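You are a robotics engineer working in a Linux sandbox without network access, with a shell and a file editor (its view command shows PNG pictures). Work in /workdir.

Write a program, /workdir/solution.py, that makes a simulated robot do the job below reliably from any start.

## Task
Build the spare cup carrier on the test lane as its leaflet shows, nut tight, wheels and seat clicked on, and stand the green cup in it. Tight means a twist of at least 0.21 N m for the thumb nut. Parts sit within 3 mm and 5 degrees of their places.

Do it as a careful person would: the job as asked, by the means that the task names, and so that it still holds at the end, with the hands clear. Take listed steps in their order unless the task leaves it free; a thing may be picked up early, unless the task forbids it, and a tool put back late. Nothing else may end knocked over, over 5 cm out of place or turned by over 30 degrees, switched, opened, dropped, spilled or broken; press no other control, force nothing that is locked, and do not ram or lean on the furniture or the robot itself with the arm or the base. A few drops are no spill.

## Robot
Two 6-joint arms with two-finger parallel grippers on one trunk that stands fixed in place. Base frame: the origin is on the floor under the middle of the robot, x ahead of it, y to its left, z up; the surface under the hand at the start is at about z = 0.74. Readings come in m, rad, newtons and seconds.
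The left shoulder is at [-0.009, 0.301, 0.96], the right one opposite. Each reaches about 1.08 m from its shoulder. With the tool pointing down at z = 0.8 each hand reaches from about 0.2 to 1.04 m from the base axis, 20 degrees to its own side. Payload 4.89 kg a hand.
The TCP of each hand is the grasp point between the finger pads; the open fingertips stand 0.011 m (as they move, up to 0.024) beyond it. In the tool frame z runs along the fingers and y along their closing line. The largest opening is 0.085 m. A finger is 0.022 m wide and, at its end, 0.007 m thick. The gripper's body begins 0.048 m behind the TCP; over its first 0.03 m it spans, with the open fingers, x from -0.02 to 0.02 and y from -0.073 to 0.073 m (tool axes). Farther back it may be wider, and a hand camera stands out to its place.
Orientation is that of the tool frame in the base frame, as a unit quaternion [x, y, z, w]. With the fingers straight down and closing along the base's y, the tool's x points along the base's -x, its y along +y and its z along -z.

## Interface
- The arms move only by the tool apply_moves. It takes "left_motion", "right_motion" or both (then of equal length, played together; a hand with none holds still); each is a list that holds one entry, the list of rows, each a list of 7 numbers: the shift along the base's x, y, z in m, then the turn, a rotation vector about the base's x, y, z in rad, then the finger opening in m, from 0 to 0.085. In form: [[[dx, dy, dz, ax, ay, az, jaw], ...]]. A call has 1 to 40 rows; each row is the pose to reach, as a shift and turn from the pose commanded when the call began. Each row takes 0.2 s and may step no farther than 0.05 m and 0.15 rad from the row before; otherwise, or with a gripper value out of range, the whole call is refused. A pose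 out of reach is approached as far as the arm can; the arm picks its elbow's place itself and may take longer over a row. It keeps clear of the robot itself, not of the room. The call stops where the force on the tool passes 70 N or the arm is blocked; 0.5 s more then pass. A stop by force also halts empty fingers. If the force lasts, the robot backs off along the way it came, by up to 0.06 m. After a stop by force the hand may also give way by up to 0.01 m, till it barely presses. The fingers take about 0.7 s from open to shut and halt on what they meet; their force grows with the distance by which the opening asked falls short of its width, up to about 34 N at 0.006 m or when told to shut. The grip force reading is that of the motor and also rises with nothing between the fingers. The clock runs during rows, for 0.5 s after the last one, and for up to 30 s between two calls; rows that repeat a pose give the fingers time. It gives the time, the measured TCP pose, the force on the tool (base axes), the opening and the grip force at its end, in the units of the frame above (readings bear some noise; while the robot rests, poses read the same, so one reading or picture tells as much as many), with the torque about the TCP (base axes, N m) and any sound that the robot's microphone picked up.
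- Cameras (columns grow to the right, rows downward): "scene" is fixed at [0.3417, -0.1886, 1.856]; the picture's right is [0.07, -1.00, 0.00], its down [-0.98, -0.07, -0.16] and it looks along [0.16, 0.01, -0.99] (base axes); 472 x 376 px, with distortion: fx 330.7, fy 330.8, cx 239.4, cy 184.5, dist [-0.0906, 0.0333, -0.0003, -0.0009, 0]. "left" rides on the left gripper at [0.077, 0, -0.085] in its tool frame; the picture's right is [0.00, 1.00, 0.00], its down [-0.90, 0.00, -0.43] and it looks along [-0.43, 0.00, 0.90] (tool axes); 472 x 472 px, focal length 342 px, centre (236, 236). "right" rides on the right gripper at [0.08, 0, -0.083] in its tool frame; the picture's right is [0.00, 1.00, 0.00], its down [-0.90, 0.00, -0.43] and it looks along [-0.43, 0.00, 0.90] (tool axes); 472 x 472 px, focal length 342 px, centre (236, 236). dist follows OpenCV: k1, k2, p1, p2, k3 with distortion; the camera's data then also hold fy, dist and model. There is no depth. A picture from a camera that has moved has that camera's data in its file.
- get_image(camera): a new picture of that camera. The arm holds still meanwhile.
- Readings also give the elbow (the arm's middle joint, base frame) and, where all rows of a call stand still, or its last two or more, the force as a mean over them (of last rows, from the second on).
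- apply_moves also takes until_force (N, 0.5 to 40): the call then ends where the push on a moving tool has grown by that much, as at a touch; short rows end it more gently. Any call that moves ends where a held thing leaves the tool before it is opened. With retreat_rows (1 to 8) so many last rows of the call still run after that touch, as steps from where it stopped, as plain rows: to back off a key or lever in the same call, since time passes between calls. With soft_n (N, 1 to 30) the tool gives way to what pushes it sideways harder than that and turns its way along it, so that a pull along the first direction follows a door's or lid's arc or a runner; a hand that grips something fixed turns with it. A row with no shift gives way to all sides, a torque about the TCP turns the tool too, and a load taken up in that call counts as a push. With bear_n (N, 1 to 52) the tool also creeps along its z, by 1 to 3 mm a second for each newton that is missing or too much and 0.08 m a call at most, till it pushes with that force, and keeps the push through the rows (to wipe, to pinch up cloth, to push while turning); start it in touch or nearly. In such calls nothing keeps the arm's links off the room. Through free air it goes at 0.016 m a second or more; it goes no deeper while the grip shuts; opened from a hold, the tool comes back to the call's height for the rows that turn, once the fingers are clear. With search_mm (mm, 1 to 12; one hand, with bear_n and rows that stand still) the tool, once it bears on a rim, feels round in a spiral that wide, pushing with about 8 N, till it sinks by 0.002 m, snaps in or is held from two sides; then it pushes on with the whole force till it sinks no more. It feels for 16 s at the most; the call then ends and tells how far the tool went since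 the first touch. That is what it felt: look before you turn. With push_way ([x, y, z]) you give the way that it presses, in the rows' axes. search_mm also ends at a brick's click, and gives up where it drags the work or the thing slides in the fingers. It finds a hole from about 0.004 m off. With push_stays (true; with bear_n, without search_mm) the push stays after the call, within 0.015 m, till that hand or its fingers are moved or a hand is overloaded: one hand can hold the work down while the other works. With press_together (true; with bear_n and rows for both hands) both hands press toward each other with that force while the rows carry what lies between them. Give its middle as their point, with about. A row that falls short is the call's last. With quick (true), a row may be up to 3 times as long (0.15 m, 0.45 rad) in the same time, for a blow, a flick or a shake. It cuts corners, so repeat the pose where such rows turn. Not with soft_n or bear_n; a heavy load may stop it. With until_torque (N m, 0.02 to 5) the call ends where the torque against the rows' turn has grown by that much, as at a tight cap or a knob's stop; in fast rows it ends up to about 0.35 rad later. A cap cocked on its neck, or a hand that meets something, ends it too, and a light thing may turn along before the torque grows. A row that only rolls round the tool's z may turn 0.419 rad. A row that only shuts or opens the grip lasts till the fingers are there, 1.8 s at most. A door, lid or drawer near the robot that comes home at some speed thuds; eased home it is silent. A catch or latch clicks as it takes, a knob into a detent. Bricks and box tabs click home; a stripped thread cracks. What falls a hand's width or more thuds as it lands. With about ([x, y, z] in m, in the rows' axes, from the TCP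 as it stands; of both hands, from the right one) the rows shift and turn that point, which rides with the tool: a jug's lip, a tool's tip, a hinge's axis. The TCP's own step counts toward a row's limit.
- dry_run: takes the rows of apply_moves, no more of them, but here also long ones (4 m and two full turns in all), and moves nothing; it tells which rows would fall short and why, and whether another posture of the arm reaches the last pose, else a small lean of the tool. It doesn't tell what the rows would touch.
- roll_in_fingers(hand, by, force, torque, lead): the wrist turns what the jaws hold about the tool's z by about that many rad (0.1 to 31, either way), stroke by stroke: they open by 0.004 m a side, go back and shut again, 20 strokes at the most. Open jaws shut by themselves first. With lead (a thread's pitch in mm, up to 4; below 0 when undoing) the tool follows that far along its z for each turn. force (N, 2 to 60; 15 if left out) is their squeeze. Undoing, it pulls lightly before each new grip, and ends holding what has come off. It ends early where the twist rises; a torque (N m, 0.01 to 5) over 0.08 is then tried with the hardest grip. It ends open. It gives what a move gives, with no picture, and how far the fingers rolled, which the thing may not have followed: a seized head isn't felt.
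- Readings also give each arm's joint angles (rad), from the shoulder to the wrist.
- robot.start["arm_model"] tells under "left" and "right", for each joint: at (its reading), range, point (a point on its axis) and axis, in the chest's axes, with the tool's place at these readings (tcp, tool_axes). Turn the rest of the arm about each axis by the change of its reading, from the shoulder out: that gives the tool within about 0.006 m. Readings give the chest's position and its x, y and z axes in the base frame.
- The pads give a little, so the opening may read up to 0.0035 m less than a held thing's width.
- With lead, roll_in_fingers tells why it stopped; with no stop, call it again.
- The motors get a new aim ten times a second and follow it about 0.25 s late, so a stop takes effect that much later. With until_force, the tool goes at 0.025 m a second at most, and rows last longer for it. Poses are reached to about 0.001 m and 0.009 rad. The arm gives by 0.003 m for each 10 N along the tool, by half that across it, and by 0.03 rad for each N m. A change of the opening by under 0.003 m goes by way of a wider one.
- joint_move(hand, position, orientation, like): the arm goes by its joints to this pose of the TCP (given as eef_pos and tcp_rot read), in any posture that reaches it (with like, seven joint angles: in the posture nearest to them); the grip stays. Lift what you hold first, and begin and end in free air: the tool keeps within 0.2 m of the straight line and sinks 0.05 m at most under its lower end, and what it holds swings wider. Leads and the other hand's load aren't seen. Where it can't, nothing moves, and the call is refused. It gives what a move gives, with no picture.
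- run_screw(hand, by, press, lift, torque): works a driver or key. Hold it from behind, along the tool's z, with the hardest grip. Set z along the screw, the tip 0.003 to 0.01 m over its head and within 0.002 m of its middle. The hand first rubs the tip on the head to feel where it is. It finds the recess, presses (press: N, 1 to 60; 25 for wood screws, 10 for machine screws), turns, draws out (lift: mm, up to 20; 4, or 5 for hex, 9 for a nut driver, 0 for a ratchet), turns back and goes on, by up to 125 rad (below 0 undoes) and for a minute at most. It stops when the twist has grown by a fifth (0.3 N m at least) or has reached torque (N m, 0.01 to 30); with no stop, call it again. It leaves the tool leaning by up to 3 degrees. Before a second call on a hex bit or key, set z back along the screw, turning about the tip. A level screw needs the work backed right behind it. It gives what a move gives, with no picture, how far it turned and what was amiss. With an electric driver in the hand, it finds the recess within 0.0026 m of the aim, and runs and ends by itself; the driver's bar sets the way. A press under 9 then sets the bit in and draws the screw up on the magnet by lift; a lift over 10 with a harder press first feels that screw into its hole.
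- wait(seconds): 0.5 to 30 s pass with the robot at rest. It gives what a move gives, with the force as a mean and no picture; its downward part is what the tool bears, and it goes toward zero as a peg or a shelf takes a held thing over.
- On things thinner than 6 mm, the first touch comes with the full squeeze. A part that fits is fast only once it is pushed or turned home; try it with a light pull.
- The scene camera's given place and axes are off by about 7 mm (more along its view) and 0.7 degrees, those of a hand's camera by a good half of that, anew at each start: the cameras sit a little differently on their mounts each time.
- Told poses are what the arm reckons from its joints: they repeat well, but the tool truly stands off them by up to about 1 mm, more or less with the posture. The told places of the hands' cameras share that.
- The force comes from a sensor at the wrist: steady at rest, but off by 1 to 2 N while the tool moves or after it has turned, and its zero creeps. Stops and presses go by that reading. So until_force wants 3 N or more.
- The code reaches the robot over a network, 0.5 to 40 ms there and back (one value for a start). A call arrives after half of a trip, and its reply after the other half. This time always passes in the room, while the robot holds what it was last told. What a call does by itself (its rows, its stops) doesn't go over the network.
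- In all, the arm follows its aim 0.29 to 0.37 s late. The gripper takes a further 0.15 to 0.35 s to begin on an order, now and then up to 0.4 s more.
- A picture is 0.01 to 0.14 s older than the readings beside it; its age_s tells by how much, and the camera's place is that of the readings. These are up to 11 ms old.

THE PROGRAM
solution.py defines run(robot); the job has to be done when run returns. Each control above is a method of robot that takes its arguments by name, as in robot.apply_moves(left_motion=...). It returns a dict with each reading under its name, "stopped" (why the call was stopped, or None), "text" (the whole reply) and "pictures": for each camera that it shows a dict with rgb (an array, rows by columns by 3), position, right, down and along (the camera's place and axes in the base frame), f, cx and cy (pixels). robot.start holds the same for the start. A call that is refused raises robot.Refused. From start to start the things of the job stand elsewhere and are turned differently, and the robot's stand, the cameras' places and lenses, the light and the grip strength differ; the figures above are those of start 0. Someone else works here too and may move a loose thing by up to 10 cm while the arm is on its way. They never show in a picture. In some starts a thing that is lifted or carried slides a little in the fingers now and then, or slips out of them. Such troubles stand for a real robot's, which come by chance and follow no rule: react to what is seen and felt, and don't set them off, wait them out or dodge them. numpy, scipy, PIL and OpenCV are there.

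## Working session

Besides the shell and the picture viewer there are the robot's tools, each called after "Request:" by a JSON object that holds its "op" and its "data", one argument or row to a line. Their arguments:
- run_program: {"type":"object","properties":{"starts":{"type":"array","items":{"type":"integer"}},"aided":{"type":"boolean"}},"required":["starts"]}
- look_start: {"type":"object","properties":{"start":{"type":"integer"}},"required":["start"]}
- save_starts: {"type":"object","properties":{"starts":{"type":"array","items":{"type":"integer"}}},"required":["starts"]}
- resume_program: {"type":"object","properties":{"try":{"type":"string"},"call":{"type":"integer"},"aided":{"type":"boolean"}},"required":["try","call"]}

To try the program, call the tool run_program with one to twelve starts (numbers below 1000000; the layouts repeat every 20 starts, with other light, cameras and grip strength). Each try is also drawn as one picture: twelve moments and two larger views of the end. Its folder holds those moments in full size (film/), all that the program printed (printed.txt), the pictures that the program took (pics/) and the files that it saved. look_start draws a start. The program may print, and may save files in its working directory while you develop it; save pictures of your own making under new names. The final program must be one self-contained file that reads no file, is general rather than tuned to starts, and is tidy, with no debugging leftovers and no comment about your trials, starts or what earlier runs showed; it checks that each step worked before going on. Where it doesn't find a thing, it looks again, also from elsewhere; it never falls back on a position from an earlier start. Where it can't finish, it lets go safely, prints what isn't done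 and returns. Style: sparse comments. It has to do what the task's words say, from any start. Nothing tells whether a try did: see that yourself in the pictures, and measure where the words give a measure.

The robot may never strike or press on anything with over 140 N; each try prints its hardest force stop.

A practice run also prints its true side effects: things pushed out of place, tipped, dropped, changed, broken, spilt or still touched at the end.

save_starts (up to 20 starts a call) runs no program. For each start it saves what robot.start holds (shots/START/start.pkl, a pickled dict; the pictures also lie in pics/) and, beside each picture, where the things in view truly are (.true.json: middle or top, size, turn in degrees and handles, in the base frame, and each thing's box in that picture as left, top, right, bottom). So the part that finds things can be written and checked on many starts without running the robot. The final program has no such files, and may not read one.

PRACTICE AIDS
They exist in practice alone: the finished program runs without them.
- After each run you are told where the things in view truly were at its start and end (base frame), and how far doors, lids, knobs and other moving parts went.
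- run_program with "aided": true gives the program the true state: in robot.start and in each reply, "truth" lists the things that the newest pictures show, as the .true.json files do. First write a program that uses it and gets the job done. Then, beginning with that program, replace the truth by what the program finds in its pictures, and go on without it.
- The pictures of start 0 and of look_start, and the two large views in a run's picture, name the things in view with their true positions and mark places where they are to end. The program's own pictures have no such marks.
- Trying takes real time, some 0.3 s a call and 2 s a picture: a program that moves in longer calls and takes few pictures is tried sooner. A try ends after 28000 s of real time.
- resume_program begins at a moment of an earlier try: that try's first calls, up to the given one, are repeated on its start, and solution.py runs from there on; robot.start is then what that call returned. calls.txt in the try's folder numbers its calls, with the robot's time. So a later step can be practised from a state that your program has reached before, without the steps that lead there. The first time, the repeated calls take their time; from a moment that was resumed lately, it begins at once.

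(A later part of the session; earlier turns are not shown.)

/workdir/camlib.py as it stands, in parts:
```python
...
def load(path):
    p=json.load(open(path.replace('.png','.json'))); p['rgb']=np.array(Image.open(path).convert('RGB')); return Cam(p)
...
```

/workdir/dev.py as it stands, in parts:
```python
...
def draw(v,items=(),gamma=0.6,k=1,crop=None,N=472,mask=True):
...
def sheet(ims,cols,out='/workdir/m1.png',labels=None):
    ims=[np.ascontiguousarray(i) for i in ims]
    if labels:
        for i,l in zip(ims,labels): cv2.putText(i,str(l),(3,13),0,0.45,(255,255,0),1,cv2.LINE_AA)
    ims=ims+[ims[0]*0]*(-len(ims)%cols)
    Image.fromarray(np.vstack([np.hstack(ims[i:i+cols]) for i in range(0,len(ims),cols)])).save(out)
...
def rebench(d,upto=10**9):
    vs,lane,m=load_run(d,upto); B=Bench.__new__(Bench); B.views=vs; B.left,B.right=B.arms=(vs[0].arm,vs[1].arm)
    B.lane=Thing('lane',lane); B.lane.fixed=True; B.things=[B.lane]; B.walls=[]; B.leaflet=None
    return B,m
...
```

```bash
cd /workdir && cat src/c_vision.py src/d_arm.py
```

```text
def camera_pose(picture):
    axes = np.array([picture['right'], picture['down'], picture['along']]).T
    return Pose(picture['position'], Rotation.from_matrix(axes).as_matrix())


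class View:
    """One picture of a hand's camera, with its edges."""

    def __init__(self, picture, arm):
        self.reported, self.arm, self.jaw = camera_pose(picture), arm, arm.width
        self.f, self.centre = picture['f'], np.array([picture['cx'], picture['cy']]) - 0.5
        self.rgb = np.asarray(picture['rgb'], np.float32)[..., :3]
        self.log = cv2.GaussianBlur(np.log(self.rgb + 12), (0, 0), 0.6)
        smooth = cv2.GaussianBlur(self.log, (0, 0), 0.6)
        slope = cv2.Sobel(smooth, -1, 1, 0, scale=1 / 8) + 1j * cv2.Sobel(smooth, -1, 0, 1, scale=1 / 8)
        doubled = np.mean(slope ** 2, axis=2)
        size = np.sqrt(np.abs(doubled))
        grain = cv2.medianBlur(np.clip(size * 2000, 0, 255).astype(np.uint8), 31) / np.float32(2000)
        self.grain = np.hypot(np.minimum(grain, 0.03), 0.004)
        crest = np.maximum(size - 0.8 * cv2.GaussianBlur(size, (0, 0), 2.5), 0) ** 2
        self.lines = doubled / (size ** 2 + 1e-12) * crest / (crest + (1.5 * self.grain) ** 2)
        self.light = cv2.GaussianBlur(self.rgb.mean(axis=2), (0, 0), 4)
        self.free = self.beside_fingers()

    @property
    def told(self):
        return Pose(self.reported.p + self.arm.offset, self.reported.R)

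    @property
    def pose(self):
        return self.told * self.arm.mount_error

    @property
    def tool(self):
        return self.told * self.arm.mount.inv()

    def pixels(self, P):
        q = self.pose.inv()(P)
        return q[..., :2] / np.maximum(q[..., 2:], 0.01) * self.f + self.centre

    def beside_fingers(self):
        free = np.zeros(self.light.shape, np.uint8)
        free[2:-25, 2:-2] = 1
        for side in SIDES:
            cuts = self.pixels(self.tool(finger_sections(self.jaw, side))).round().astype(np.int32)
            for pair in zip(cuts, cuts[1:]):
                cv2.fillConvexPoly(free, cv2.convexHull(np.vstack(pair)), 0)
        return cv2.erode(free, np.ones((7, 7) if self.arm.calibrated else (25, 9), np.uint8))

    def at(self, image, uv):
        col = np.clip(np.rint(uv[..., 0]).astype(int), 0, image.shape[1] - 1)
        row = np.clip(np.rint(uv[..., 1]).astype(int), 0, image.shape[0] - 1)
        return image[row, col]

    def sees(self, P, others=()):
        seen = self.at(self.free, self.pixels(P)) > 0
        for shape, pose in others:
            if seen.any():
                seen[seen] = ~shape.hides(pose.inv()(P[seen]), pose.inv()(self.pose.p))
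        return seen

    def edges(self, shape, pose, others=()):
        """The visible edge points of a shape, with their pixels and their normals in the picture."""
        P, along = shape.edges(pose.inv()(self.pose.p))
        P, along = pose(P), along @ pose.R.T
        seen = self.sees(P, [(shape, pose), *others])
        P, uv = P[seen], self.pixels(P[seen])
        way = self.pixels(P + 1e-4 * along[seen]) - uv
        return P, uv, way[:, ::-1] * [-1, 1] / norm(way)[:, None]

    def seek(self, uv, normal, span):
        """How far along each normal the picture's edge lies, and how clear it is."""
        steps = np.arange(-span - 1, span + 1.01, 0.5)
        along = normal[:, ::-1] * [-1, 1]
        profile = 0
        for aside in (-1.5, 0, 1.5):
            grid = uv[:, None] + steps[:, None] * normal[:, None] + aside * along[:, None]
            profile = profile + cv2.remap(self.log, grid.astype(np.float32), None, cv2.INTER_CUBIC) / 3
        slope, steps = norm(profile[:, 2:] - profile[:, :-2]), steps[2:-2]
        before, here, after = slope[:, :-2], slope[:, 1:-1], slope[:, 2:]
        merit = ((here >= after) & (here > before)) * np.minimum(here, 0.5) * np.exp(-1.4 * (steps / span) ** 2)
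        best = np.arange(len(uv)), merit.argmax(axis=1)
        a, b, c = before[best], here[best], after[best]
        shift = steps[best[1]] + np.clip(0.25 * (a - c) / np.minimum(a - 2 * b + c, -1e-6), -0.5, 0.5)
        return shift, (merit[best] > 0) * b ** 2 / (b ** 2 + 0.08 ** 2 + (5 * self.at(self.grain, uv)) ** 2)

    def plan_lines(self):
        """Edge directions as they would run on a level plane, and how much each pixel counts."""
        rows, cols = np.indices(self.light.shape, np.float32)
        angle = np.angle(self.lines) / 2
        c, s = np.cos(angle), np.sin(angle)
        lean = -(c * (cols - self.centre[0]) + s * (rows - self.centre[1])) / self.f
        normal = np.dstack([c, s, lean]) @ self.pose.R[:2].T
        lines = np.abs(self.lines) * np.exp(2j * np.arctan2(normal[..., 1], normal[..., 0]))
        weight = self.free * np.clip(self.light / 50, 0.1, 1)
        return np.dstack([lines.real * weight, lines.imag * weight, weight]).astype(np.float32)


def support(shape, pose, views, others=(), shifts=np.zeros((1, 3))):
    """For each shift of the shape, how well the pictures show its edges (1 at best)."""
    total, count = np.zeros(len(shifts)), np.full(len(shifts), 3.0)
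    for view in views:
        P, _, normal = view.edges(shape, pose, others)
        uv = view.pixels(P + shifts[:, None])
        weight = view.at(view.free, uv) * np.clip(view.at(view.light, uv) / 50, 0.1, 1)
        total += np.sum(weight * (view.at(view.lines, uv) * (normal @ [1, -1j]) ** 2).real, axis=1)
        count += weight.sum(axis=1)
    return total / count


def fit(shape, pose, views, loose, others=(), spans=(3, 2.5, 2, 1.5, 1.5), axes=np.eye(3), prior=None):
    """Moves a shape onto the pictures' edges; loose tells how far it may shift and turn about the axes."""
    frame = np.kron(np.eye(2), axes)
    stiffness = frame @ np.diag(1 / np.square(loose)) @ frame.T
    prior = prior or pose
    for span in spans:
        H, g = stiffness.copy(), stiffness @ np.r_[prior.p - pose.p, turn_of(prior.R @ pose.R.T)]
        for view in views:
            P, uv, normal = view.edges(shape, pose, others)
            if len(P) < 4:
                continue
            shift, weight = view.seek(uv, normal, span)
            weight *= 0.4 / (1 + (shift / (0.4 * span)) ** 2)
            q = view.pose.inv()(P)
            pull = np.c_[normal, -np.sum(normal * q[:, :2], axis=1) / q[:, 2]] * view.f / q[:, 2:] @ view.pose.R.T
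            J = np.c_[pull, np.cross(P - pose.p, pull)]
            H += J.T @ (J * weight[:, None])
            g += J.T @ (weight * shift)
        step = np.linalg.solve(H, g)
        pose = pose.moved(step[:3], step[3:])
    return pose, H


class Plan:
    """The edges of several pictures laid over each other on level planes."""

    def __init__(self, views, low, high, cell):
        self.views = [(view, view.plan_lines()) for view in views]
        self.low, self.cell = np.array(low, float), cell
        self.size = np.ceil((np.array(high) - low) / cell).astype(int)
        self.levels = {}

    def level(self, z):
        if z not in self.levels:
            total = np.zeros((*self.size, 3), np.float32)
            for view, lines in self.views:
                camera = np.array([[view.f, 0, view.centre[0]], [0, view.f, view.centre[1]], [0, 0, 1]])
                plane = np.c_[[0, self.cell, 0], [self.cell, 0, 0], np.r_[self.low, z] - view.pose.p]
                warp = camera @ view.pose.R.T @ plane
                blurred = cv2.GaussianBlur(lines, (0, 0), 0.4 * self.cell * view.f / abs(plane[2, 2]))
                ahead = np.add.outer(warp[2, 1] * np.arange(self.size[0]), warp[2, 0] * np.arange(self.size[1]))
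                total += (ahead + warp[2, 2] > 0)[..., None] * cv2.warpPerspective(
                    blurred, warp, tuple(self.size[::-1]), flags=cv2.INTER_LINEAR | cv2.WARP_INVERSE_MAP)
            self.levels[z] = total / np.maximum(total[..., 2:], 0.5)
        return self.levels[z]

    def match(self, rims, base, yaw):
        """How well level rims, turned by yaw, fit the edges at each place."""
        reach = int(max(norm(P[:, :2]).max() for P, _ in rims) / self.cell) + 2
        stamps = {}
        for P, along in rims:
            stamp = stamps.setdefault(round(base + P[0, 2], 3), np.zeros((2 * reach + 1,) * 2 + (3,), np.float32))
            cells = np.rint(P @ spin(yaw).T / self.cell).astype(int) + reach
            doubled = -((along[:, 0] + 1j * along[:, 1]) * np.exp(1j * yaw)) ** 2
            np.add.at(stamp, (cells[:, 0], cells[:, 1]), np.c_[doubled.real, doubled.imag, np.ones(len(P))])
        real, imag, seen = (sum(cv2.filter2D(self.level(z)[..., k], -1, stamp[..., k], borderType=cv2.BORDER_CONSTANT)
                                for z, stamp in stamps.items()) for k in range(3))
        return (real + imag) / np.maximum(seen, 0.6 * sum(len(P) for P, _ in rims))

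    def search(self, rims, base, yaws, count, apart):
        """The best few places for level rims."""
        best, turned = np.full(self.size, -1.0), np.zeros(self.size)
        for yaw in yaws:
            score = self.match(rims, base, yaw)
            turned[score > best] = yaw
            best = np.maximum(best, score)
        peaks = np.argwhere((best == ndimage.maximum_filter(best, int(apart / self.cell) | 1)) & (best > 0.1))
        peaks = sorted(map(tuple, peaks), key=lambda cell: -best[cell])[:count]
        return [(best[cell], Pose([*(self.low + self.cell * np.array(cell)), base], spin(turned[cell])))
                for cell in peaks]


class Trouble(Exception):
    """Something went otherwise than planned."""


OPEN = 0.085
DOWN = np.diag([-1.0, 1.0, -1.0])
BALL = np.array([way for way in itertools.product((-1, 0, 1), repeat=3) if np.abs(way).sum() in (1, 3)], float)
BALL /= norm(BALL)[:, None]


def attitude(yaw, lean=0.0, roll=0.0):
    """The tool pointing down, leant about its closing line (camera up) and rolled across it."""
    return spin(yaw) @ turn([roll, 0, 0]) @ turn([0, lean, 0]) @ DOWN


def swing_and_yaw(R):
    axis = np.cross(-UP, R[:, 2])
    swing = axis / max(norm(axis), 1e-9) * np.arctan2(norm(axis), -R[2, 2])
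    return swing, Pose((0, 0, 0), turn(-swing) @ R @ DOWN).yaw


def straight(start, end, step=0.04):
    shift, rotvec = end.p - start.p, turn_of(end.R @ start.R.T)
    count = int(max(1, np.ceil(norm(shift) / step), np.ceil(norm(rotvec) / 0.1)))
    return [start.moved(shift * k / count, rotvec * k / count) for k in range(1, count + 1)]


def sweep(start, end, laps, timing):
    """A straight way on which the tool turns early, evenly or late, with some extra laps of yaw."""
    (swing0, yaw0), (swing1, yaw1) = swing_and_yaw(start.R), swing_and_yaw(end.R)
    yaw = wrap(yaw1 - yaw0) + 2 * np.pi * laps
    share = 1.0 if timing == 0 else 0.5
    count = int(max(1, np.ceil(norm(end.p - start.p) / 0.035), np.ceil((abs(yaw) + norm(swing1 - swing0)) / 0.13 / share)))
    poses = []
    for k in np.arange(1, count + 1) / count:
        done = np.clip((k - 0.5 * (timing > 0)) / share, 0, 1)
        R = turn(swing0 + done * (swing1 - swing0)) @ attitude(yaw0 + done * yaw)
        poses.append(Pose(start.p + k * (end.p - start.p), R))
    return poses


@functools.lru_cache(None)
def hand_points(jaw_mm):
    """Points on the fingers, and on the rest of the gripper, in the tool frame."""
    points = []
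    for side in SIDES:
        cuts = finger_sections(jaw_mm * MM, side)
        for low, high in zip(cuts, cuts[1:]):
            for k in np.arange(0, 1, 4 * MM / (low[0, 2] - high[0, 2])):
                a, b, c, d = low + k * (high - low)
                for s, t in itertools.product(np.linspace(0, 1, 3), np.linspace(0, 1, 7)):
                    if s != 0.5 or t in (0, 1) or not points or (k == 0 and low is cuts[0]):
                        points.append((a + s * (b - a)) * (1 - t) + (d + s * (c - d)) * t)
    palm = [(x, y, -48) for x in (-20, 0, 20) for y in np.linspace(-40, 40, 7)]
    balls = [np.add(at, radius * BALL) for at, radius in
             [((0, 0, -100), 42), ((0, 0, -135), 42), ((50, 0, -105), 18), ((84, 0, -97), 26)]]
    return np.array(points), np.vstack([palm, *balls]) * MM


class Arm:
    def __init__(self, robot, side):
        self.robot, self.side = robot, side
        self.inward = 1 if side == 'right' else -1
        self.base = np.add(robot.start['chest position'], robot.start['arm_model'][side]['point'][0])
        self.offset = np.zeros(3)
        self.note(robot.start)
        self.jaw = OPEN
        self.calibrated, self.mount_error = False, Pose((0, 0, 0))
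        self.mount = self.pose.inv() * camera_pose(robot.start['pictures'][side])
        self.load = None

    def note(self, reply):
        side = self.side
        turned = Rotation.from_quat(reply[side + '_tcp_rot']).as_matrix()
        self.pose = self.aim = Pose(reply[side + '_eef_pos'] + self.offset, turned)
        self.width, self.stopped, self.text = reply[side + '_grip_width'], reply['stopped'], reply['text']

    def rebase(self, offset):
        self.offset, self.base = offset, self.base + offset
        self.pose = self.aim = self.aim.moved(offset)

    def look(self):
        return View(self.robot.get_image(camera=self.side)['pictures'][self.side], self)

    def play(self, poses, **options):
        """Runs poses as the rows of one call and tells whether it came to their end."""
        rows = [[*map(float, pose.p - self.aim.p), *map(float, turn_of(pose.R @ self.aim.R.T)), float(self.jaw)]
                for pose in poses]
        self.note(self.robot.apply_moves(**{self.side + '_motion': [rows]}, **options))
        if not self.stopped and 'bear_n' not in options:
            lag = self.pose.p - poses[-1].p, turn_of(self.pose.R @ poses[-1].R.T)
            share = 0.4 if norm(lag[0]) < 1.5 * MM and norm(lag[1]) < 0.02 else 0
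            self.aim = poses[-1].moved(share * lag[0], share * lag[1])
        return not self.stopped

    def follow(self, poses, **options):
        while poses:
            angles = [norm(turn_of(pose.R @ self.aim.R.T)) for pose in poses[:40]]
            count = next((k for k, angle in enumerate(angles) if angle > 1.9), len(angles))
            if not self.play(poses[:count], **options):
                return False
            poses = poses[count:]
        return True

    def move(self, poses):
        if self.follow(poses) and norm(self.pose.p - self.aim.p) > 1.2 * MM:
            self.play([self.aim] * 3)
        if self.stopped or norm(self.pose.p - poses[-1].p) > 6 * MM:
            self.aim = self.pose
            raise Trouble(f'the {self.side} arm did not get through ({self.stopped})')

    def feel(self, goal, force, step=2 * MM):
        """Moves to the goal until something is touched, and tells whether that happened."""
        return not self.follow(straight(self.aim, goal, step), until_force=force)

    def grip(self, jaw):
        self.jaw = jaw
        self.play([self.aim])

    def joints(self, pose):
        """The elbow and wrist points and the last joint's angle for a tool pose, or None out of reach."""
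        third = pose.p - 0.242 * pose.R[:, 2]
        x, y = (third - self.base)[:2]
        if np.hypot(x, y) < 0.25:
            return None
        heading = np.arctan2(y, x) - self.inward * np.arcsin(0.134 / np.hypot(x, y))
        ahead, across = spin(heading).T[:2]
        axis = np.cross(pose.R[:, 2], across)
        if norm(axis) < 0.35:
            return None
        axis /= norm(axis)
        second = third - 0.1 * axis
        first = second - self.inward * 0.127 * across
        out, up = (first - self.base) @ ahead, first[2] - self.base[2]
        stretch = np.hypot(out, up)
        twist = np.arctan2(np.cross(axis, pose.R[:, 0]) @ pose.R[:, 2], -axis @ pose.R[:, 0])
        if not 0.18 < stretch < 0.811 or abs(twist) > 2.98:
            return None
        rise = np.arctan2(up, out) + np.arccos((0.425 ** 2 + stretch ** 2 - 0.392 ** 2) / (0.85 * stretch))
        elbow = self.base + 0.425 * (np.cos(rise) * ahead + np.sin(rise) * UP)
        spine = [elbow + k * (first - elbow) for k in np.linspace(0, 1, 7)]
        spine += [(first + second) / 2, second, second - 0.015 * axis, third, third - 0.015 * pose.R[:, 2],
                  third + 0.06 * pose.R[:, 2]]
        return np.array(spine), twist, stretch
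```

```bash
cd /workdir && cat src/e_room.py src/f_bench.py src/z_debug.py dev.py
```

```text
class Thing:
    def __init__(self, kind, pose):
        self.kind, self.shape, self.pose = kind, SHAPES[kind], pose
        self.fixed = False

    @property
    def body(self):
        return self.shape, self.pose


class Relief:
    """Height maps of all that stands in the room, widened by several margins."""
    LOW, SIZE = np.array([-0.1, -0.95]), (1500, 1800)

    def __init__(self, things, walls, leaflet, floor=TABLE):
        height = np.full(self.SIZE, floor, np.float32)
        for thing in things:
            self.draw(height, thing)
        for point, outward in walls:
            along = np.cross(UP, outward)
            self.fill(height, [point + a * along + b * outward for a in (-3, 3) for b in (-8 * MM, 3)], 3.0)
        if leaflet is not None:
            half = leaflet.shape.solids[0].half
            for up in np.arange(0, 2 * half[0], 5 * MM):
                strip = leaflet.pose([(up + a, s * (half[1] + 6 * MM), 0) for a in (-5 * MM, 0.1) for s in SIDES])
                self.fill(height, strip, leaflet.pose([up + 10 * MM, 0, 0])[2])
        self.close = cv2.dilate(height, cv2.getStructuringElement(cv2.MORPH_CROSS, (3, 3)))
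        self.easy = cv2.dilate(height, cv2.getStructuringElement(cv2.MORPH_ELLIPSE, (9, 9)))
        self.wide = cv2.dilate(height, np.ones((19, 19), np.uint8))
        self.aloft = cv2.dilate(height, np.ones((35, 35), np.uint8))
        for thing in things:
            if not thing.fixed:  # someone may have moved it since it was seen
                top = thing.pose(np.vstack([P for P, _ in thing.shape.rims]))[:, 2].max()
                self.fill(self.aloft, circle(thing.pose.p, thing.shape.reach + 0.11, 0)[0], top)

    def cells(self, P):
        return (np.asarray(P)[..., :2] - self.LOW) / MM

    def fill(self, height, outline, z, hole=None):
        cells = self.cells(outline)
        low = np.clip(np.floor(cells.min(axis=0)).astype(int), 0, self.SIZE)
        high = np.clip(np.ceil(cells.max(axis=0)).astype(int) + 1, 0, self.SIZE)
        if (high <= low).any():
            return
        mask = np.zeros(high - low, np.uint8)
        for points, value in ((outline, 1), (hole, 0)):
            if points is not None:
                corners = np.rint((self.cells(points) - low)[:, ::-1] * 8).astype(np.int32)
                cv2.fillConvexPoly(mask, cv2.convexHull(corners), value, shift=3)
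        patch = height[low[0]:high[0], low[1]:high[1]]
        patch[mask > 0] = np.maximum(patch[mask > 0], z)

    def draw(self, height, thing):
        for solid in thing.shape.solids:
            outline = thing.pose(np.vstack([P for P, _ in solid.outlines()]))
            hollow = getattr(solid, 'bore', 0) > 0.02 and thing.pose.tilt < 0.1
            hole = thing.pose(circle(solid.at, solid.bore - 0.5 * MM, solid.z1)[0]) if hollow else None
            self.fill(height, outline, outline[:, 2].max(), hole)

    def above(self, height, P):
        cells = np.clip(np.rint(self.cells(P)).astype(int), 0, np.subtract(self.SIZE, 1))
        return np.min(P[..., 2] - height[cells[..., 0], cells[..., 1]])

    def admits(self, arm, pose, jaw):
        """What it costs to have the hand at this pose, or None where it cannot be."""
        joints = arm.joints(pose)
        if joints is None or self.above(self.wide, joints[0][:, None] + 0.052 * BALL) < 5 * MM:
            return None
        fingers, rest = map(pose, hand_points(round(jaw / MM)))
        if self.above(self.close, fingers) < 0.3 * MM or self.above(self.wide, rest) < 3 * MM:
            return None
        cramped = self.above(self.easy, fingers) < 0.3 * MM
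        return 0.6 * cramped + 20 * max(joints[2] - 0.79, 0) + max(abs(joints[1]) - 2.5, 0)

    def lets_pass(self, arm, poses, aloft):
        fingers, rest = hand_points(round(max(arm.jaw, arm.width) / MM))
        hand = np.vstack([fingers[::9], rest[:21]])
        if arm.load:
            hand = np.vstack([hand, arm.load.in_hand(np.vstack([P[::3] for P, _ in arm.load.shape.rims]))])
        last = None
        for pose in poses:
            joints = arm.joints(pose)
            if joints is None or (last is not None and abs(joints[1] - last) > 1):
                return False
            last = joints[1]
            if self.above(self.easy, np.vstack([*(joints[0][:, None] + 0.05 * BALL), pose(rest)])) < 0:
                return False
            if aloft and (self.above(self.aloft, pose(hand)) < 12 * MM or self.above(self.aloft, pose(rest)) < 5 * MM):
                return False
        return True

    def way(self, arm, start, goal):
        """Poses that lead up, over everything and down to the goal, or None."""
        lowest = min(start.p[2], goal.p[2])
        for level in np.arange(lowest, max(start.p[2], goal.p[2], 1.0) + 0.02, 0.015):
            a, b = (pose.moved(max(level - pose.p[2], 0) * UP) for pose in (start, goal))
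            if not (self.lets_pass(arm, [a], True) and self.lets_pass(arm, [b], True)):
                continue
            up = straight(start, a, 0.025) if a.p[2] > start.p[2] else []
            down = straight(b, goal, 0.025) if b.p[2] > goal.p[2] else []
            for timing, laps in itertools.product((0, -1, 1), (0, -1, 1)):
                over = sweep(a, b, laps, timing)
                if (len(over) < 110 and self.lets_pass(arm, [a, *over], True)
                        and self.lets_pass(arm, [*up, a], False) and self.lets_pass(arm, [b, *down], False)):
                    return up + over + down
        return None


LANE = SHAPES['lane']
ATTITUDES = [attitude(*np.radians(angles)) for angles in
             itertools.product(np.arange(0, 360, 20), (-20, -2, 18, 38), (-22, 0, 22))]


def angle_between(A, B):
    return np.arccos(np.clip((np.sum(A * B) - 1) / 2, -1, 1))


def match_lane(view, pose):
    """Where one picture puts the lane, starting from a place up to 0.03 m off, and how sure that is."""
    for reach, step in ((30 * MM, 1.5 * MM), (6 * MM, 1 * MM)):
        grid = np.arange(-reach, reach + 1e-6, step)
        shifts = np.array(list(itertools.product(grid, grid[np.abs(grid) < 0.02], (-6 * MM, 0, 6 * MM)))) @ pose.R.T
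        pose = pose.moved(shifts[support(LANE, pose, [view], shifts=shifts).argmax()])
        pose, H = fit(LANE, pose, [view], [.01, .01, .01, .02, .02, .05], spans=(4, 3, 2, 2))
        along = np.outer(np.arange(-0.03, 0.03, 0.5 * MM), pose.R[:, 0])
        pose = pose.moved(along[support(LANE, pose, [view], shifts=along).argmax()])
        pose, H = fit(LANE, pose, [view], [.01, .01, .01, .02, .02, .05], spans=(2.5, 2, 1.5, 1.5))
        if support(LANE, pose, [view])[0] > 0.5:
            break
    return pose, H, support(LANE, pose, [view])[0]


class Bench:
    """Knows where things stand and takes the hands about among them."""

    def __init__(self, robot):
        self.robot = robot
        self.left, self.right = self.arms = Arm(robot, 'left'), Arm(robot, 'right')
        self.views = [View(robot.start['pictures'][arm.side], arm) for arm in self.arms]
        self.things, self.walls = [], []
        self.lane = self.leaflet = self.active = None
        self.floor = TABLE + 0.11
        self.drawn = None, None

    @property
    def relief(self):
        standing = [thing for thing in self.things if all(arm.load is not thing for arm in self.arms)]
        state = [thing.pose for thing in standing], self.floor, id(self.walls)
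        if state != self.drawn[0]:
            self.drawn = state, Relief(standing, self.walls, self.leaflet, self.floor)
        return self.drawn[1]

    def home(self, arm):
        return Pose(arm.base + [0.3, 0.14 * arm.inward - 0.08, 0.08], attitude(0))

    def route(self, arm, goal):
        relief, start, escape = self.relief, arm.aim, []
        for k in range(1, 5):
            if not relief.lets_pass(arm, [start], False):
                start = arm.aim.moved([-0.005 * k, 0.012 * k * arm.inward, 0.012 * k])
                escape.append(start)
        poses = relief.way(arm, start, goal)
        for yaw in (0, -1.5, 1.5):
            if poses is None:
                stop = Pose(arm.base + [0.42, 0.24 * arm.inward, 0.02], attitude(yaw))
                first = relief.way(arm, start, stop)
                second = first and relief.way(arm, stop, goal)
                poses = first + second if second else None
        return poses and escape + poses

    def park(self, arm):
        poses = self.route(arm, self.home(arm))
        if poses is None:
            raise Trouble(f'the {arm.side} arm finds no way back')
        arm.move(poses)
        self.active = None

    def engage(self, arm):
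        if self.active not in (None, arm):
            self.park(self.active)
        self.active = arm

    def travel(self, arm, goal):
        self.engage(arm)
        poses = self.route(arm, goal)
        if poses is None:
            raise Trouble(f'the {arm.side} arm finds no free way')
        arm.move(poses)

    def look_at(self, arm, target, distance, like=None, steer=0.25, unlike=(), slant=0.0):
        """Takes a picture of a point from about this far, with the tool turned about as asked."""
        self.engage(arm)
        like = arm.aim.R if like is None else like
        camera = arm.mount * arm.mount_error
        options = []
        for R, extra in itertools.product(ATTITUDES, (0, 0.04, 0.09)):
            ray = R @ camera.R @ [0, -0.12, 0.993]
            pose = Pose(target - (distance + extra) * ray - R @ camera.p, R)
            cost = 2.5 * (np.arccos(min(-ray[2], 1)) - slant) ** 2 + steer * angle_between(R, like) + 8 * extra
            cost += sum(2 * max(1.3 - angle_between(R, view.tool.R), 0) for view in unlike)
            options.append((cost, pose))
        relief, tries = self.relief, 0
        for _, pose in sorted(options, key=lambda option: option[0]):
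            if relief.admits(arm, pose, OPEN) is None or not relief.lets_pass(arm, [pose], True):
                continue
            if not arm.load:
                arm.jaw = OPEN
            poses, tries = self.route(arm, pose), tries + 1
            if poses:
                arm.move(poses)
                return arm.look()
            if tries > 8:
                break
        raise Trouble(f'the {arm.side} hand finds no place to look from')

    def find_lane(self):
        for shift in [None, (0, -0.1, 0.02), (0.1, 0, 0.02), (-0.15, 0.15, 0)]:
            if shift:
                self.left.move(straight(self.left.aim, self.left.aim.moved(shift)))
                self.views.append(self.left.look())
            view = self.views[-1 if shift else 0]
            plan = Plan([view], view.pose.p[:2] - [0.2, 0.45], view.pose.p[:2] + [0.55, 0.45], 3 * MM)
            places = plan.search(LANE.tops, TABLE, np.radians(np.arange(2, 180, 4)), 2, 0.05)
            pose, _, score = max((match_lane(view, pose) for _, pose in places), key=lambda m: m[2], default=(0, 0, 0))
            if score > 0.42:
                yaw = np.pi / 2 + wrap(pose.yaw - np.pi / 2, np.pi)
                self.lane = Thing('lane', Pose([*pose.p[:2], TABLE], spin(yaw)))
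                self.lane.fixed = True
                self.things.append(self.lane)
                return
        raise Trouble('the test lane was not found')

    def find_lines(self, views, low, high, length, yaw):
        plan = Plan(views, self.lane.pose.p[:2] + low, self.lane.pose.p[:2] + high, 2 * MM)
        return plan.search([segment((-length / 2, 0, 0), (length / 2, 0, 0))], TABLE,
                           yaw + np.radians([-1, 0, 1]), 12, 0.03)

    def find_walls(self, views):
        """Takes the table's right edge and the top of the leaflet as limits for the arms."""
        along, back = self.lane.pose.R[:, 0], -self.lane.pose.R[:, 1]
        lines = self.find_lines(views, (-0.4, -0.9), (0.4, -0.3), 0.24, self.lane.pose.yaw + np.pi / 2)
        edges = [pose.p for score, pose in lines if score > max(0.3, 0.75 * lines[0][0])]
        self.walls = [(max(edges, key=lambda p: p @ along), -along)] if edges else self.walls[:1]
        if self.leaflet:
            self.walls.append((self.leaflet.pose([2 * self.leaflet.shape.solids[0].half[0], 0, 0]) - 0.015 * back, back))

    def calibrate(self, arm):
        """Finds how the camera really sits on the hand, from pictures of the lane from all sides."""
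        middle = self.lane.pose.p + 0.02 * UP
        heading = np.arctan2(*(middle - arm.base)[1::-1])
        views = []
        for twist, lean in ((0, 0), (-1.4, 0.65), (-2.7, 0.3), (-1.4, 0), (0, 0.6), (1.4, 0), (2.7, 0.3), (1.4, 0.6)):
            views.append(self.look_at(arm, middle, 0.23, attitude(heading + twist, lean), steer=6, unlike=views[-1:]))
        self.views += views
        self.adjust(arm, views)

    def adjust(self, arm, views):
        matches = [(view, *match_lane(view, self.lane.pose)) for view in views]
        matches = [match[:3] for match in matches if match[3] > 0.42]
        if len(matches) < 4:
            raise Trouble(f'the {arm.side} camera does not see the lane well')
        x, told = np.zeros(12), self.lane.pose

        def misfit(x):
            error, lane = Pose(x[:3], turn(x[3:6])), told.moved(x[6:9], x[9:])
            terms = [x / [.006, .006, .006, .012, .012, .012, .02, .02, .0007, .002, .002, .05]]
            for (view, pose, _), weight in zip(matches, weights):
                expected = view.pose * (view.told * error).inv() * lane
                terms.append(weight @ np.r_[expected.p - pose.p, turn_of(expected.R @ pose.R.T)])
            return np.concatenate(terms)

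        for span in (2.5, 2, 2, 1.5, 1.5, 1.5):
            slack = np.diag([0.15 * MM] * 3 + [1e-3] * 3) ** 2
            weights = [np.linalg.cholesky(np.linalg.inv(np.linalg.inv(H) + slack)).T for _, _, H in matches]
            x = least_squares(misfit, x, x_scale=1e-3, loss='soft_l1', f_scale=2.5).x
            arm.mount_error, lane = Pose(x[:3], turn(x[3:6])), told.moved(x[6:9], x[9:])
            matches = [(view, *fit(LANE, lane, [view], [1] * 6, spans=[span])) for view, _, _ in matches]
        # Both arms take the lane for their common reference.
        first = not any(other.calibrated for other in self.arms)
        self.lane.pose = Pose([*(lane if first else told).p[:2], TABLE], spin(lane.yaw))
        arm.rebase(self.lane.pose.p - lane.p)
        arm.calibrated = True
        for view in self.views:
            view.free = view.beside_fingers()

    def survey(self):
        self.find_lane()
        self.find_walls(self.views[1:2])
        for arm, spots in ((self.left, [(0.14, 0.05), (0.16, 0.3), (-0.14, 0.28), (-0.17, 0.03)]),
                           (self.right, [(-0.17, -0.12), (0.16, -0.12), (0.2, -0.35), (0.02, -0.33), (-0.17, -0.35)])):
            self.calibrate(arm)
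            for spot in spots:
                self.views.append(self.look_at(arm, self.lane.pose.p + [*spot, 0], 0.37, steer=0.1))


import pickle, time, traceback
np.set_printoptions(precision=4, suppress=True, linewidth=170)
class Proxy:
    def __init__(s, robot):
        s.r, s.n, s.start, s.Refused = robot, 0, robot.start, robot.Refused
        s.truth = {}; s.t = 0
    def __getattr__(s, name):
        def call(**kw):
            r = getattr(s.r, name)(**kw); s.n += 1; s.t = r.get('t', s.t); s.last = r
            if r.get('stopped') and 'as much as was asked' not in r['stopped']: print('   !!', s.n, name, r['stopped'])
            for l in r['text'].split('\n'):
                if l.startswith('heard'): print('   !!', s.n, l)
            return r
        return call
VIEWS = []
_init = View.__init__
def init(s, picture, arm):
    _init(s, picture, arm); s.n = arm.robot.n; s.truth = arm.robot.last.get('truth') if s.n else None
    VIEWS.append((s.n, arm.side, s.jaw, s.truth))
View.__init__ = init
def run(robot):
    P = Proxy(robot); B = None; t0 = time.process_time()
    try:
        B = Bench(P); B.survey()
        B.park(B.active)
    except Exception: print(traceback.format_exc())
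    print('calls', P.n, 'sim', P.t, 'cpu', time.process_time() - t0)
    for a in B.arms: print(a.side, a.mount_error.p / MM, turn_of(a.mount_error.R) / MM, a.offset / MM)
    pickle.dump(dict(views=VIEWS, arms={a.side: (a.mount.p, a.mount.R, a.mount_error.p, a.mount_error.R, a.offset) for a in B.arms}, lane=(B.lane.pose.p, B.lane.pose.R)), open('meta.pkl', 'wb'))
import glob,json,pickle,sys,time
for f in sorted(glob.glob('/workdir/src/[a-y]_*.py')): exec(compile(open(f).read(),f,'exec'))
from PIL import Image
np.set_printoptions(precision=4,suppress=True,linewidth=170)
class FakeArm:
    offset=np.zeros(3)
    def rebase(s,o): s.offset=o
    def __init__(s,start,side,err=None):
        p=start['pictures'][side]
        tool=Pose(start[side+'_eef_pos'],Rotation.from_quat(start[side+'_tcp_rot']).as_matrix())
        s.mount=tool.inv()*Pose(p['position'],Rotation.from_matrix(np.array([p['right'],p['down'],p['along']]).T).as_matrix())
        s.mount_error=Pose([0,0,0]) if err is None else Pose(np.array(err[:3])*MM,turn(np.array(err[3:])*MM)); s.calibrated=err is not None; s.width=0.085
def pic(path):
    p=json.load(open(path.replace('.png','.json'))); p['rgb']=np.array(Image.open(path).convert('RGB')); return p
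def shot(i): return pickle.load(open(f'/workdir/shots/{i%20}/start.pkl','rb'))
def truth(i): return json.load(open(f'/workdir/shots/{i%20}/pics/000_scene.true.json'))['things']
def draw(v,items=(),gamma=0.6,k=1,crop=None,N=472,mask=True):
    im=(255*(v.rgb/255.)**gamma).astype('uint8')
    if mask:
        e=(cv2.dilate(v.free,np.ones((3,3),'uint8'))!=v.free); im[e]=(0,255,255)
    A=np.array([[k,0,0],[0,k,0]],float)
    if crop is not None:
        uv=v.pixels(crop[1](np.vstack([p for p,_ in crop[0].rims]))).clip(0,472)
        m=(uv.max(0)+uv.min(0))/2; hs=(uv.max(0)-uv.min(0)).max()/2+14; k=N/2/hs
        A=np.array([[k,0,N/2-k*m[0]],[0,k,N/2-k*m[1]]])
    else: N=int(472*k)
    im=cv2.warpAffine(im,A,(N,N),flags=cv2.INTER_CUBIC)
    for j,(sh,ps) in enumerate(items):
        _,uv,_=v.edges(sh,ps)
        for u in uv@A[:,:2].T+A[:,2]: cv2.circle(im,tuple((u*16).astype(int).tolist()),13,[(255,0,0),(0,255,0),(255,255,0)][j%3 if crop is not None else 0],-1,cv2.LINE_AA,4)
    return im
def sheet(ims,cols,out='/workdir/m1.png',labels=None):
    ims=[np.ascontiguousarray(i) for i in ims]
    if labels:
        for i,l in zip(ims,labels): cv2.putText(i,str(l),(3,13),0,0.45,(255,255,0),1,cv2.LINE_AA)
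    ims=ims+[ims[0]*0]*(-len(ims)%cols)
    Image.fromarray(np.vstack([np.hstack(ims[i:i+cols]) for i in range(0,len(ims),cols)])).save(out)
NAMES={'belt clamp':'clamp','carrier sled':'sled','drum seal':'seal','carrier drum':'drum','ballast weight':'weight','sensor slug':'slug','test cup':'cup','guide wheel':'wheel','thumb nut':'nut','cup seat':'seat'}
def load_run(d,upto=10**9,pick=None):
    m=pickle.load(open(d+'/meta.pkl','rb')); arms={}
    for side,(p,R,ep,eR,*o) in m['arms'].items():
        a=FakeArm.__new__(FakeArm); a.mount=Pose(p,R); a.mount_error=Pose(ep,eR); a.calibrated=True; a.side=side; a.offset=o[0] if o else np.zeros(3); arms[side]=a
    vs=[]
    files=[f for f in sorted(glob.glob(d+'/pics/*.png'),key=lambda f:(int(f.split('/')[-1].split('_')[0]),f)) if 'scene' not in f]
    for n,((_,side,w,tr),f) in enumerate(zip(m['views'],files)):
        if n>upto or (pick is not None and n not in pick): continue
        arms[side].width=w; v=View(pic(f),arms[side]); v.n=n; v.truth=tr; vs.append(v)
    return vs,Pose(*m['lane']),m
def true_pose(t): return Pose([*t['centre'][:2],TABLE+0.01*(t['name']=='drum seal')],spin(np.radians(t['yaw'])))

def rebench(d,upto=10**9):
    vs,lane,m=load_run(d,upto); B=Bench.__new__(Bench); B.views=vs; B.left,B.right=B.arms=(vs[0].arm,vs[1].arm)
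    B.lane=Thing('lane',lane); B.lane.fixed=True; B.things=[B.lane]; B.walls=[]; B.leaflet=None
    return B,m
def recal(B):
    for a in B.arms: a.calibrated=False; a.mount_error=Pose([0,0,0]); a.offset=np.zeros(3)
    for a in B.arms: B.adjust(a,[v for v in B.views[2:] if v.arm is a][:8])
```

```bash
cd /workdir && ls runs && cat t7.py && python3 -c "
import json
t=json.load(open('shots/0/pics/000_scene.true.json'))
for x in t['things']: print(x)
print(t.keys())
"
```

```text
002_start3
003_start0
004_start0
005_start0
006_start0
007_start0
008_start0
009_start0
009_start2
009_start5
010_start11
010_start15
010_start2
010_start4
010_start6
010_start9
from dev import *
import collections
acc=collections.defaultdict(list); out={}
for d in ['runs/010_start%d'%i for i in (2,4,6,9,15)]+['runs/009_start0']:
    B,m=rebench(d); recal(B); lane=B.lane.pose
    print(d,lane.p,[( (a.mount_error.p/MM).round(1),(turn_of(a.mount_error.R)/MM).round(1),(a.offset/MM).round(1)) for a in B.arms])
    m['arms']={a.side:(a.mount.p,a.mount.R,a.mount_error.p,a.mount_error.R,a.offset) for a in B.arms}; m['lane']=(lane.p,lane.R); pickle.dump(m,open(d+'/meta.pkl','wb'))
    for v in B.views[2:10]+B.views[15:23]:
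        ps,_=fit(LANE,lane,[v],[.0003,.0003,.0002,.001,.001,.005],spans=(2,1.5))
        for k,(P0,T0) in enumerate(LANE.rims):
            P=ps(P0); T=T0@ps.R.T; ok=v.sees(P,[(LANE,ps)])
            if ok.sum()<2: continue
            P=P[ok];T=T[ok]; uv=v.pixels(P); way=v.pixels(P+1e-4*T)-uv; n=way[:,::-1]*[-1,1]/norm(way)[:,None]
            sh,w=v.seek(uv,n,2.5); N=np.cross(T,UP)
            J=np.c_[((v.pixels(P+1e-3*N)-uv)*n).sum(1),((v.pixels(P+1e-3*UP)-uv)*n).sum(1)]
            acc[k].append(np.c_[J,sh,w])
for k,a in sorted(acc.items()):
    a=np.vstack(a); P0,T0=LANE.rims[k]; w=a[:,3].copy(); x=np.zeros(2)
    for it in range(8):
        ww=w/(1+((a[:,2]-a[:,:2]@x)/0.6)**2); x=np.linalg.solve(a[:,:2].T@(a[:,:2]*ww[:,None])+np.eye(2)*.5,a[:,:2].T@(ww*a[:,2]))
    c=P0.mean(0)/MM
    if c[0]>-1 and c[1]>-1: print(k,c.round(1),'n',np.cross(T0[0],UP)[:2].round(1),len(a),'w',w.mean().round(2),'d',x.round(2),'mad',np.median(np.abs(a[:,2]-a[:,:2]@x)).round(2))
{'name': 'belt clamp', 'centre': [0.518, -0.436, 0.761], 'size': [0.09, 0.026, 0.042], 'yaw': 54.0, 'tilt': 0, 'foot_top_z': [0.74, 0.782], 'box': [304, 183, 324, 203]}
{'name': 'carrier sled', 'centre': [0.383, 0.128, 0.761], 'size': [0.139, 0.119, 0.041], 'yaw': -124.0, 'tilt': 0, 'foot_top_z': [0.74, 0.781], 'box': [121, 195, 173, 246]}
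{'name': 'drum seal', 'centre': [0.723, -0.013, 0.752], 'size': [0.114, 0.114, 0.005], 'yaw': -83.0, 'tilt': 0, 'foot_top_z': [0.75, 0.755], 'box': [186, 110, 215, 141]}
{'name': 'carrier drum', 'centre': [0.74, 0.245, 0.759], 'size': [0.122, 0.122, 0.038], 'yaw': -139.0, 'tilt': 0, 'foot_top_z': [0.74, 0.778], 'box': [107, 97, 140, 133]}
{'name': 'ballast weight', 'centre': [0.496, -0.137, 0.751], 'size': [0.025, 0.025, 0.022], 'yaw': -125.0, 'tilt': 0, 'foot_top_z': [0.74, 0.762], 'box': [225, 189, 232, 197]}
{'name': 'sensor slug', 'centre': [0.595, -0.409, 0.753], 'size': [0.014, 0.014, 0.026], 'yaw': 137.0, 'tilt': 0, 'foot_top_z': [0.74, 0.766]}
{'name': 'ballast weight', 'centre': [0.43, -0.435, 0.751], 'size': [0.025, 0.025, 0.022], 'yaw': 8.0, 'tilt': 0, 'foot_top_z': [0.74, 0.762]}
{'name': 'sensor slug', 'centre': [0.359, -0.475, 0.753], 'size': [0.014, 0.014, 0.026], 'yaw': 48.0, 'tilt': 0, 'foot_top_z': [0.74, 0.766]}
{'name': 'test cup', 'centre': [0.704, -0.361, 0.793], 'size': [0.088, 0.085, 0.106], 'yaw': 147.0, 'tilt': 0, 'foot_top_z': [0.74, 0.846], 'box': [288, 117, 318, 148]}
{'name': 'guide wheel', 'centre': [0.866, -0.394, 0.747], 'size': [0.022, 0.022, 0.014], 'yaw': -52.0, 'tilt': 0, 'foot_top_z': [0.74, 0.754], 'box': [305, 94, 312, 101]}
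{'name': 'guide wheel', 'centre': [0.392, -0.042, 0.747], 'size': [0.022, 0.022, 0.014], 'yaw': 163.0, 'tilt': 0, 'foot_top_z': [0.74, 0.754], 'box': [194, 218, 201, 225]}
{'name': 'guide wheel', 'centre': [0.713, -0.475, 0.747], 'size': [0.022, 0.022, 0.014], 'yaw': 23.0, 'tilt': 0, 'foot_top_z': [0.74, 0.754], 'box': [327, 136, 334, 143]}
{'name': 'guide wheel', 'centre': [0.819, -0.353, 0.747], 'size': [0.022, 0.022, 0.014], 'yaw': -7.0, 'tilt': 0, 'foot_top_z': [0.74, 0.754], 'box': [293, 105, 300, 112]}
{'name': 'thumb nut', 'centre': [0.445, -0.27, 0.747], 'size': [0.028, 0.028, 0.014], 'yaw': 50.0, 'tilt': 0, 'foot_top_z': [0.74, 0.754], 'box': [263, 207, 271, 216]}
{'name': 'cup seat', 'centre': [0.712, -0.187, 0.754], 'size': [0.122, 0.122, 0.028], 'yaw': 93.0, 'tilt': 0, 'foot_top_z': [0.74, 0.768], 'box': [231, 116, 266, 150]}
{'name': 'seal rest', 'centre': [0.723, -0.013, 0.745], 'size': [0.06, 0.105, 0.01], 'yaw': -83.0, 'tilt': 0, 'foot_top_z': [0.74, 0.75], 'box': [190, 111, 208, 136]}
dict_keys(['time_s', 'things'])
```

View /workdir/start0/pics/000_scene.png

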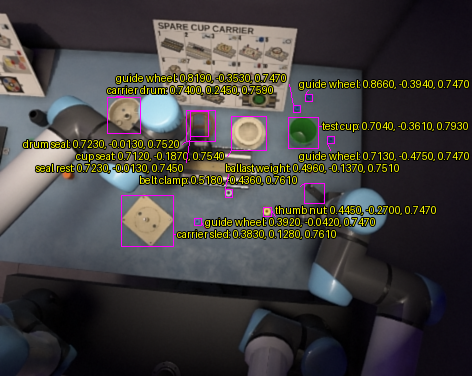

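```bash
cd /workdir && cat > t8.py <<'E'
from dev import *
d=sys.argv[1]
B,m=rebench(d)
vs=B.views[10:14]+B.views[22:27]
print(len(B.views))
sheet([draw(v,gamma=0.7) for v in vs],3)
E
python3 t8.py runs/010_start4
```

```text
29
```

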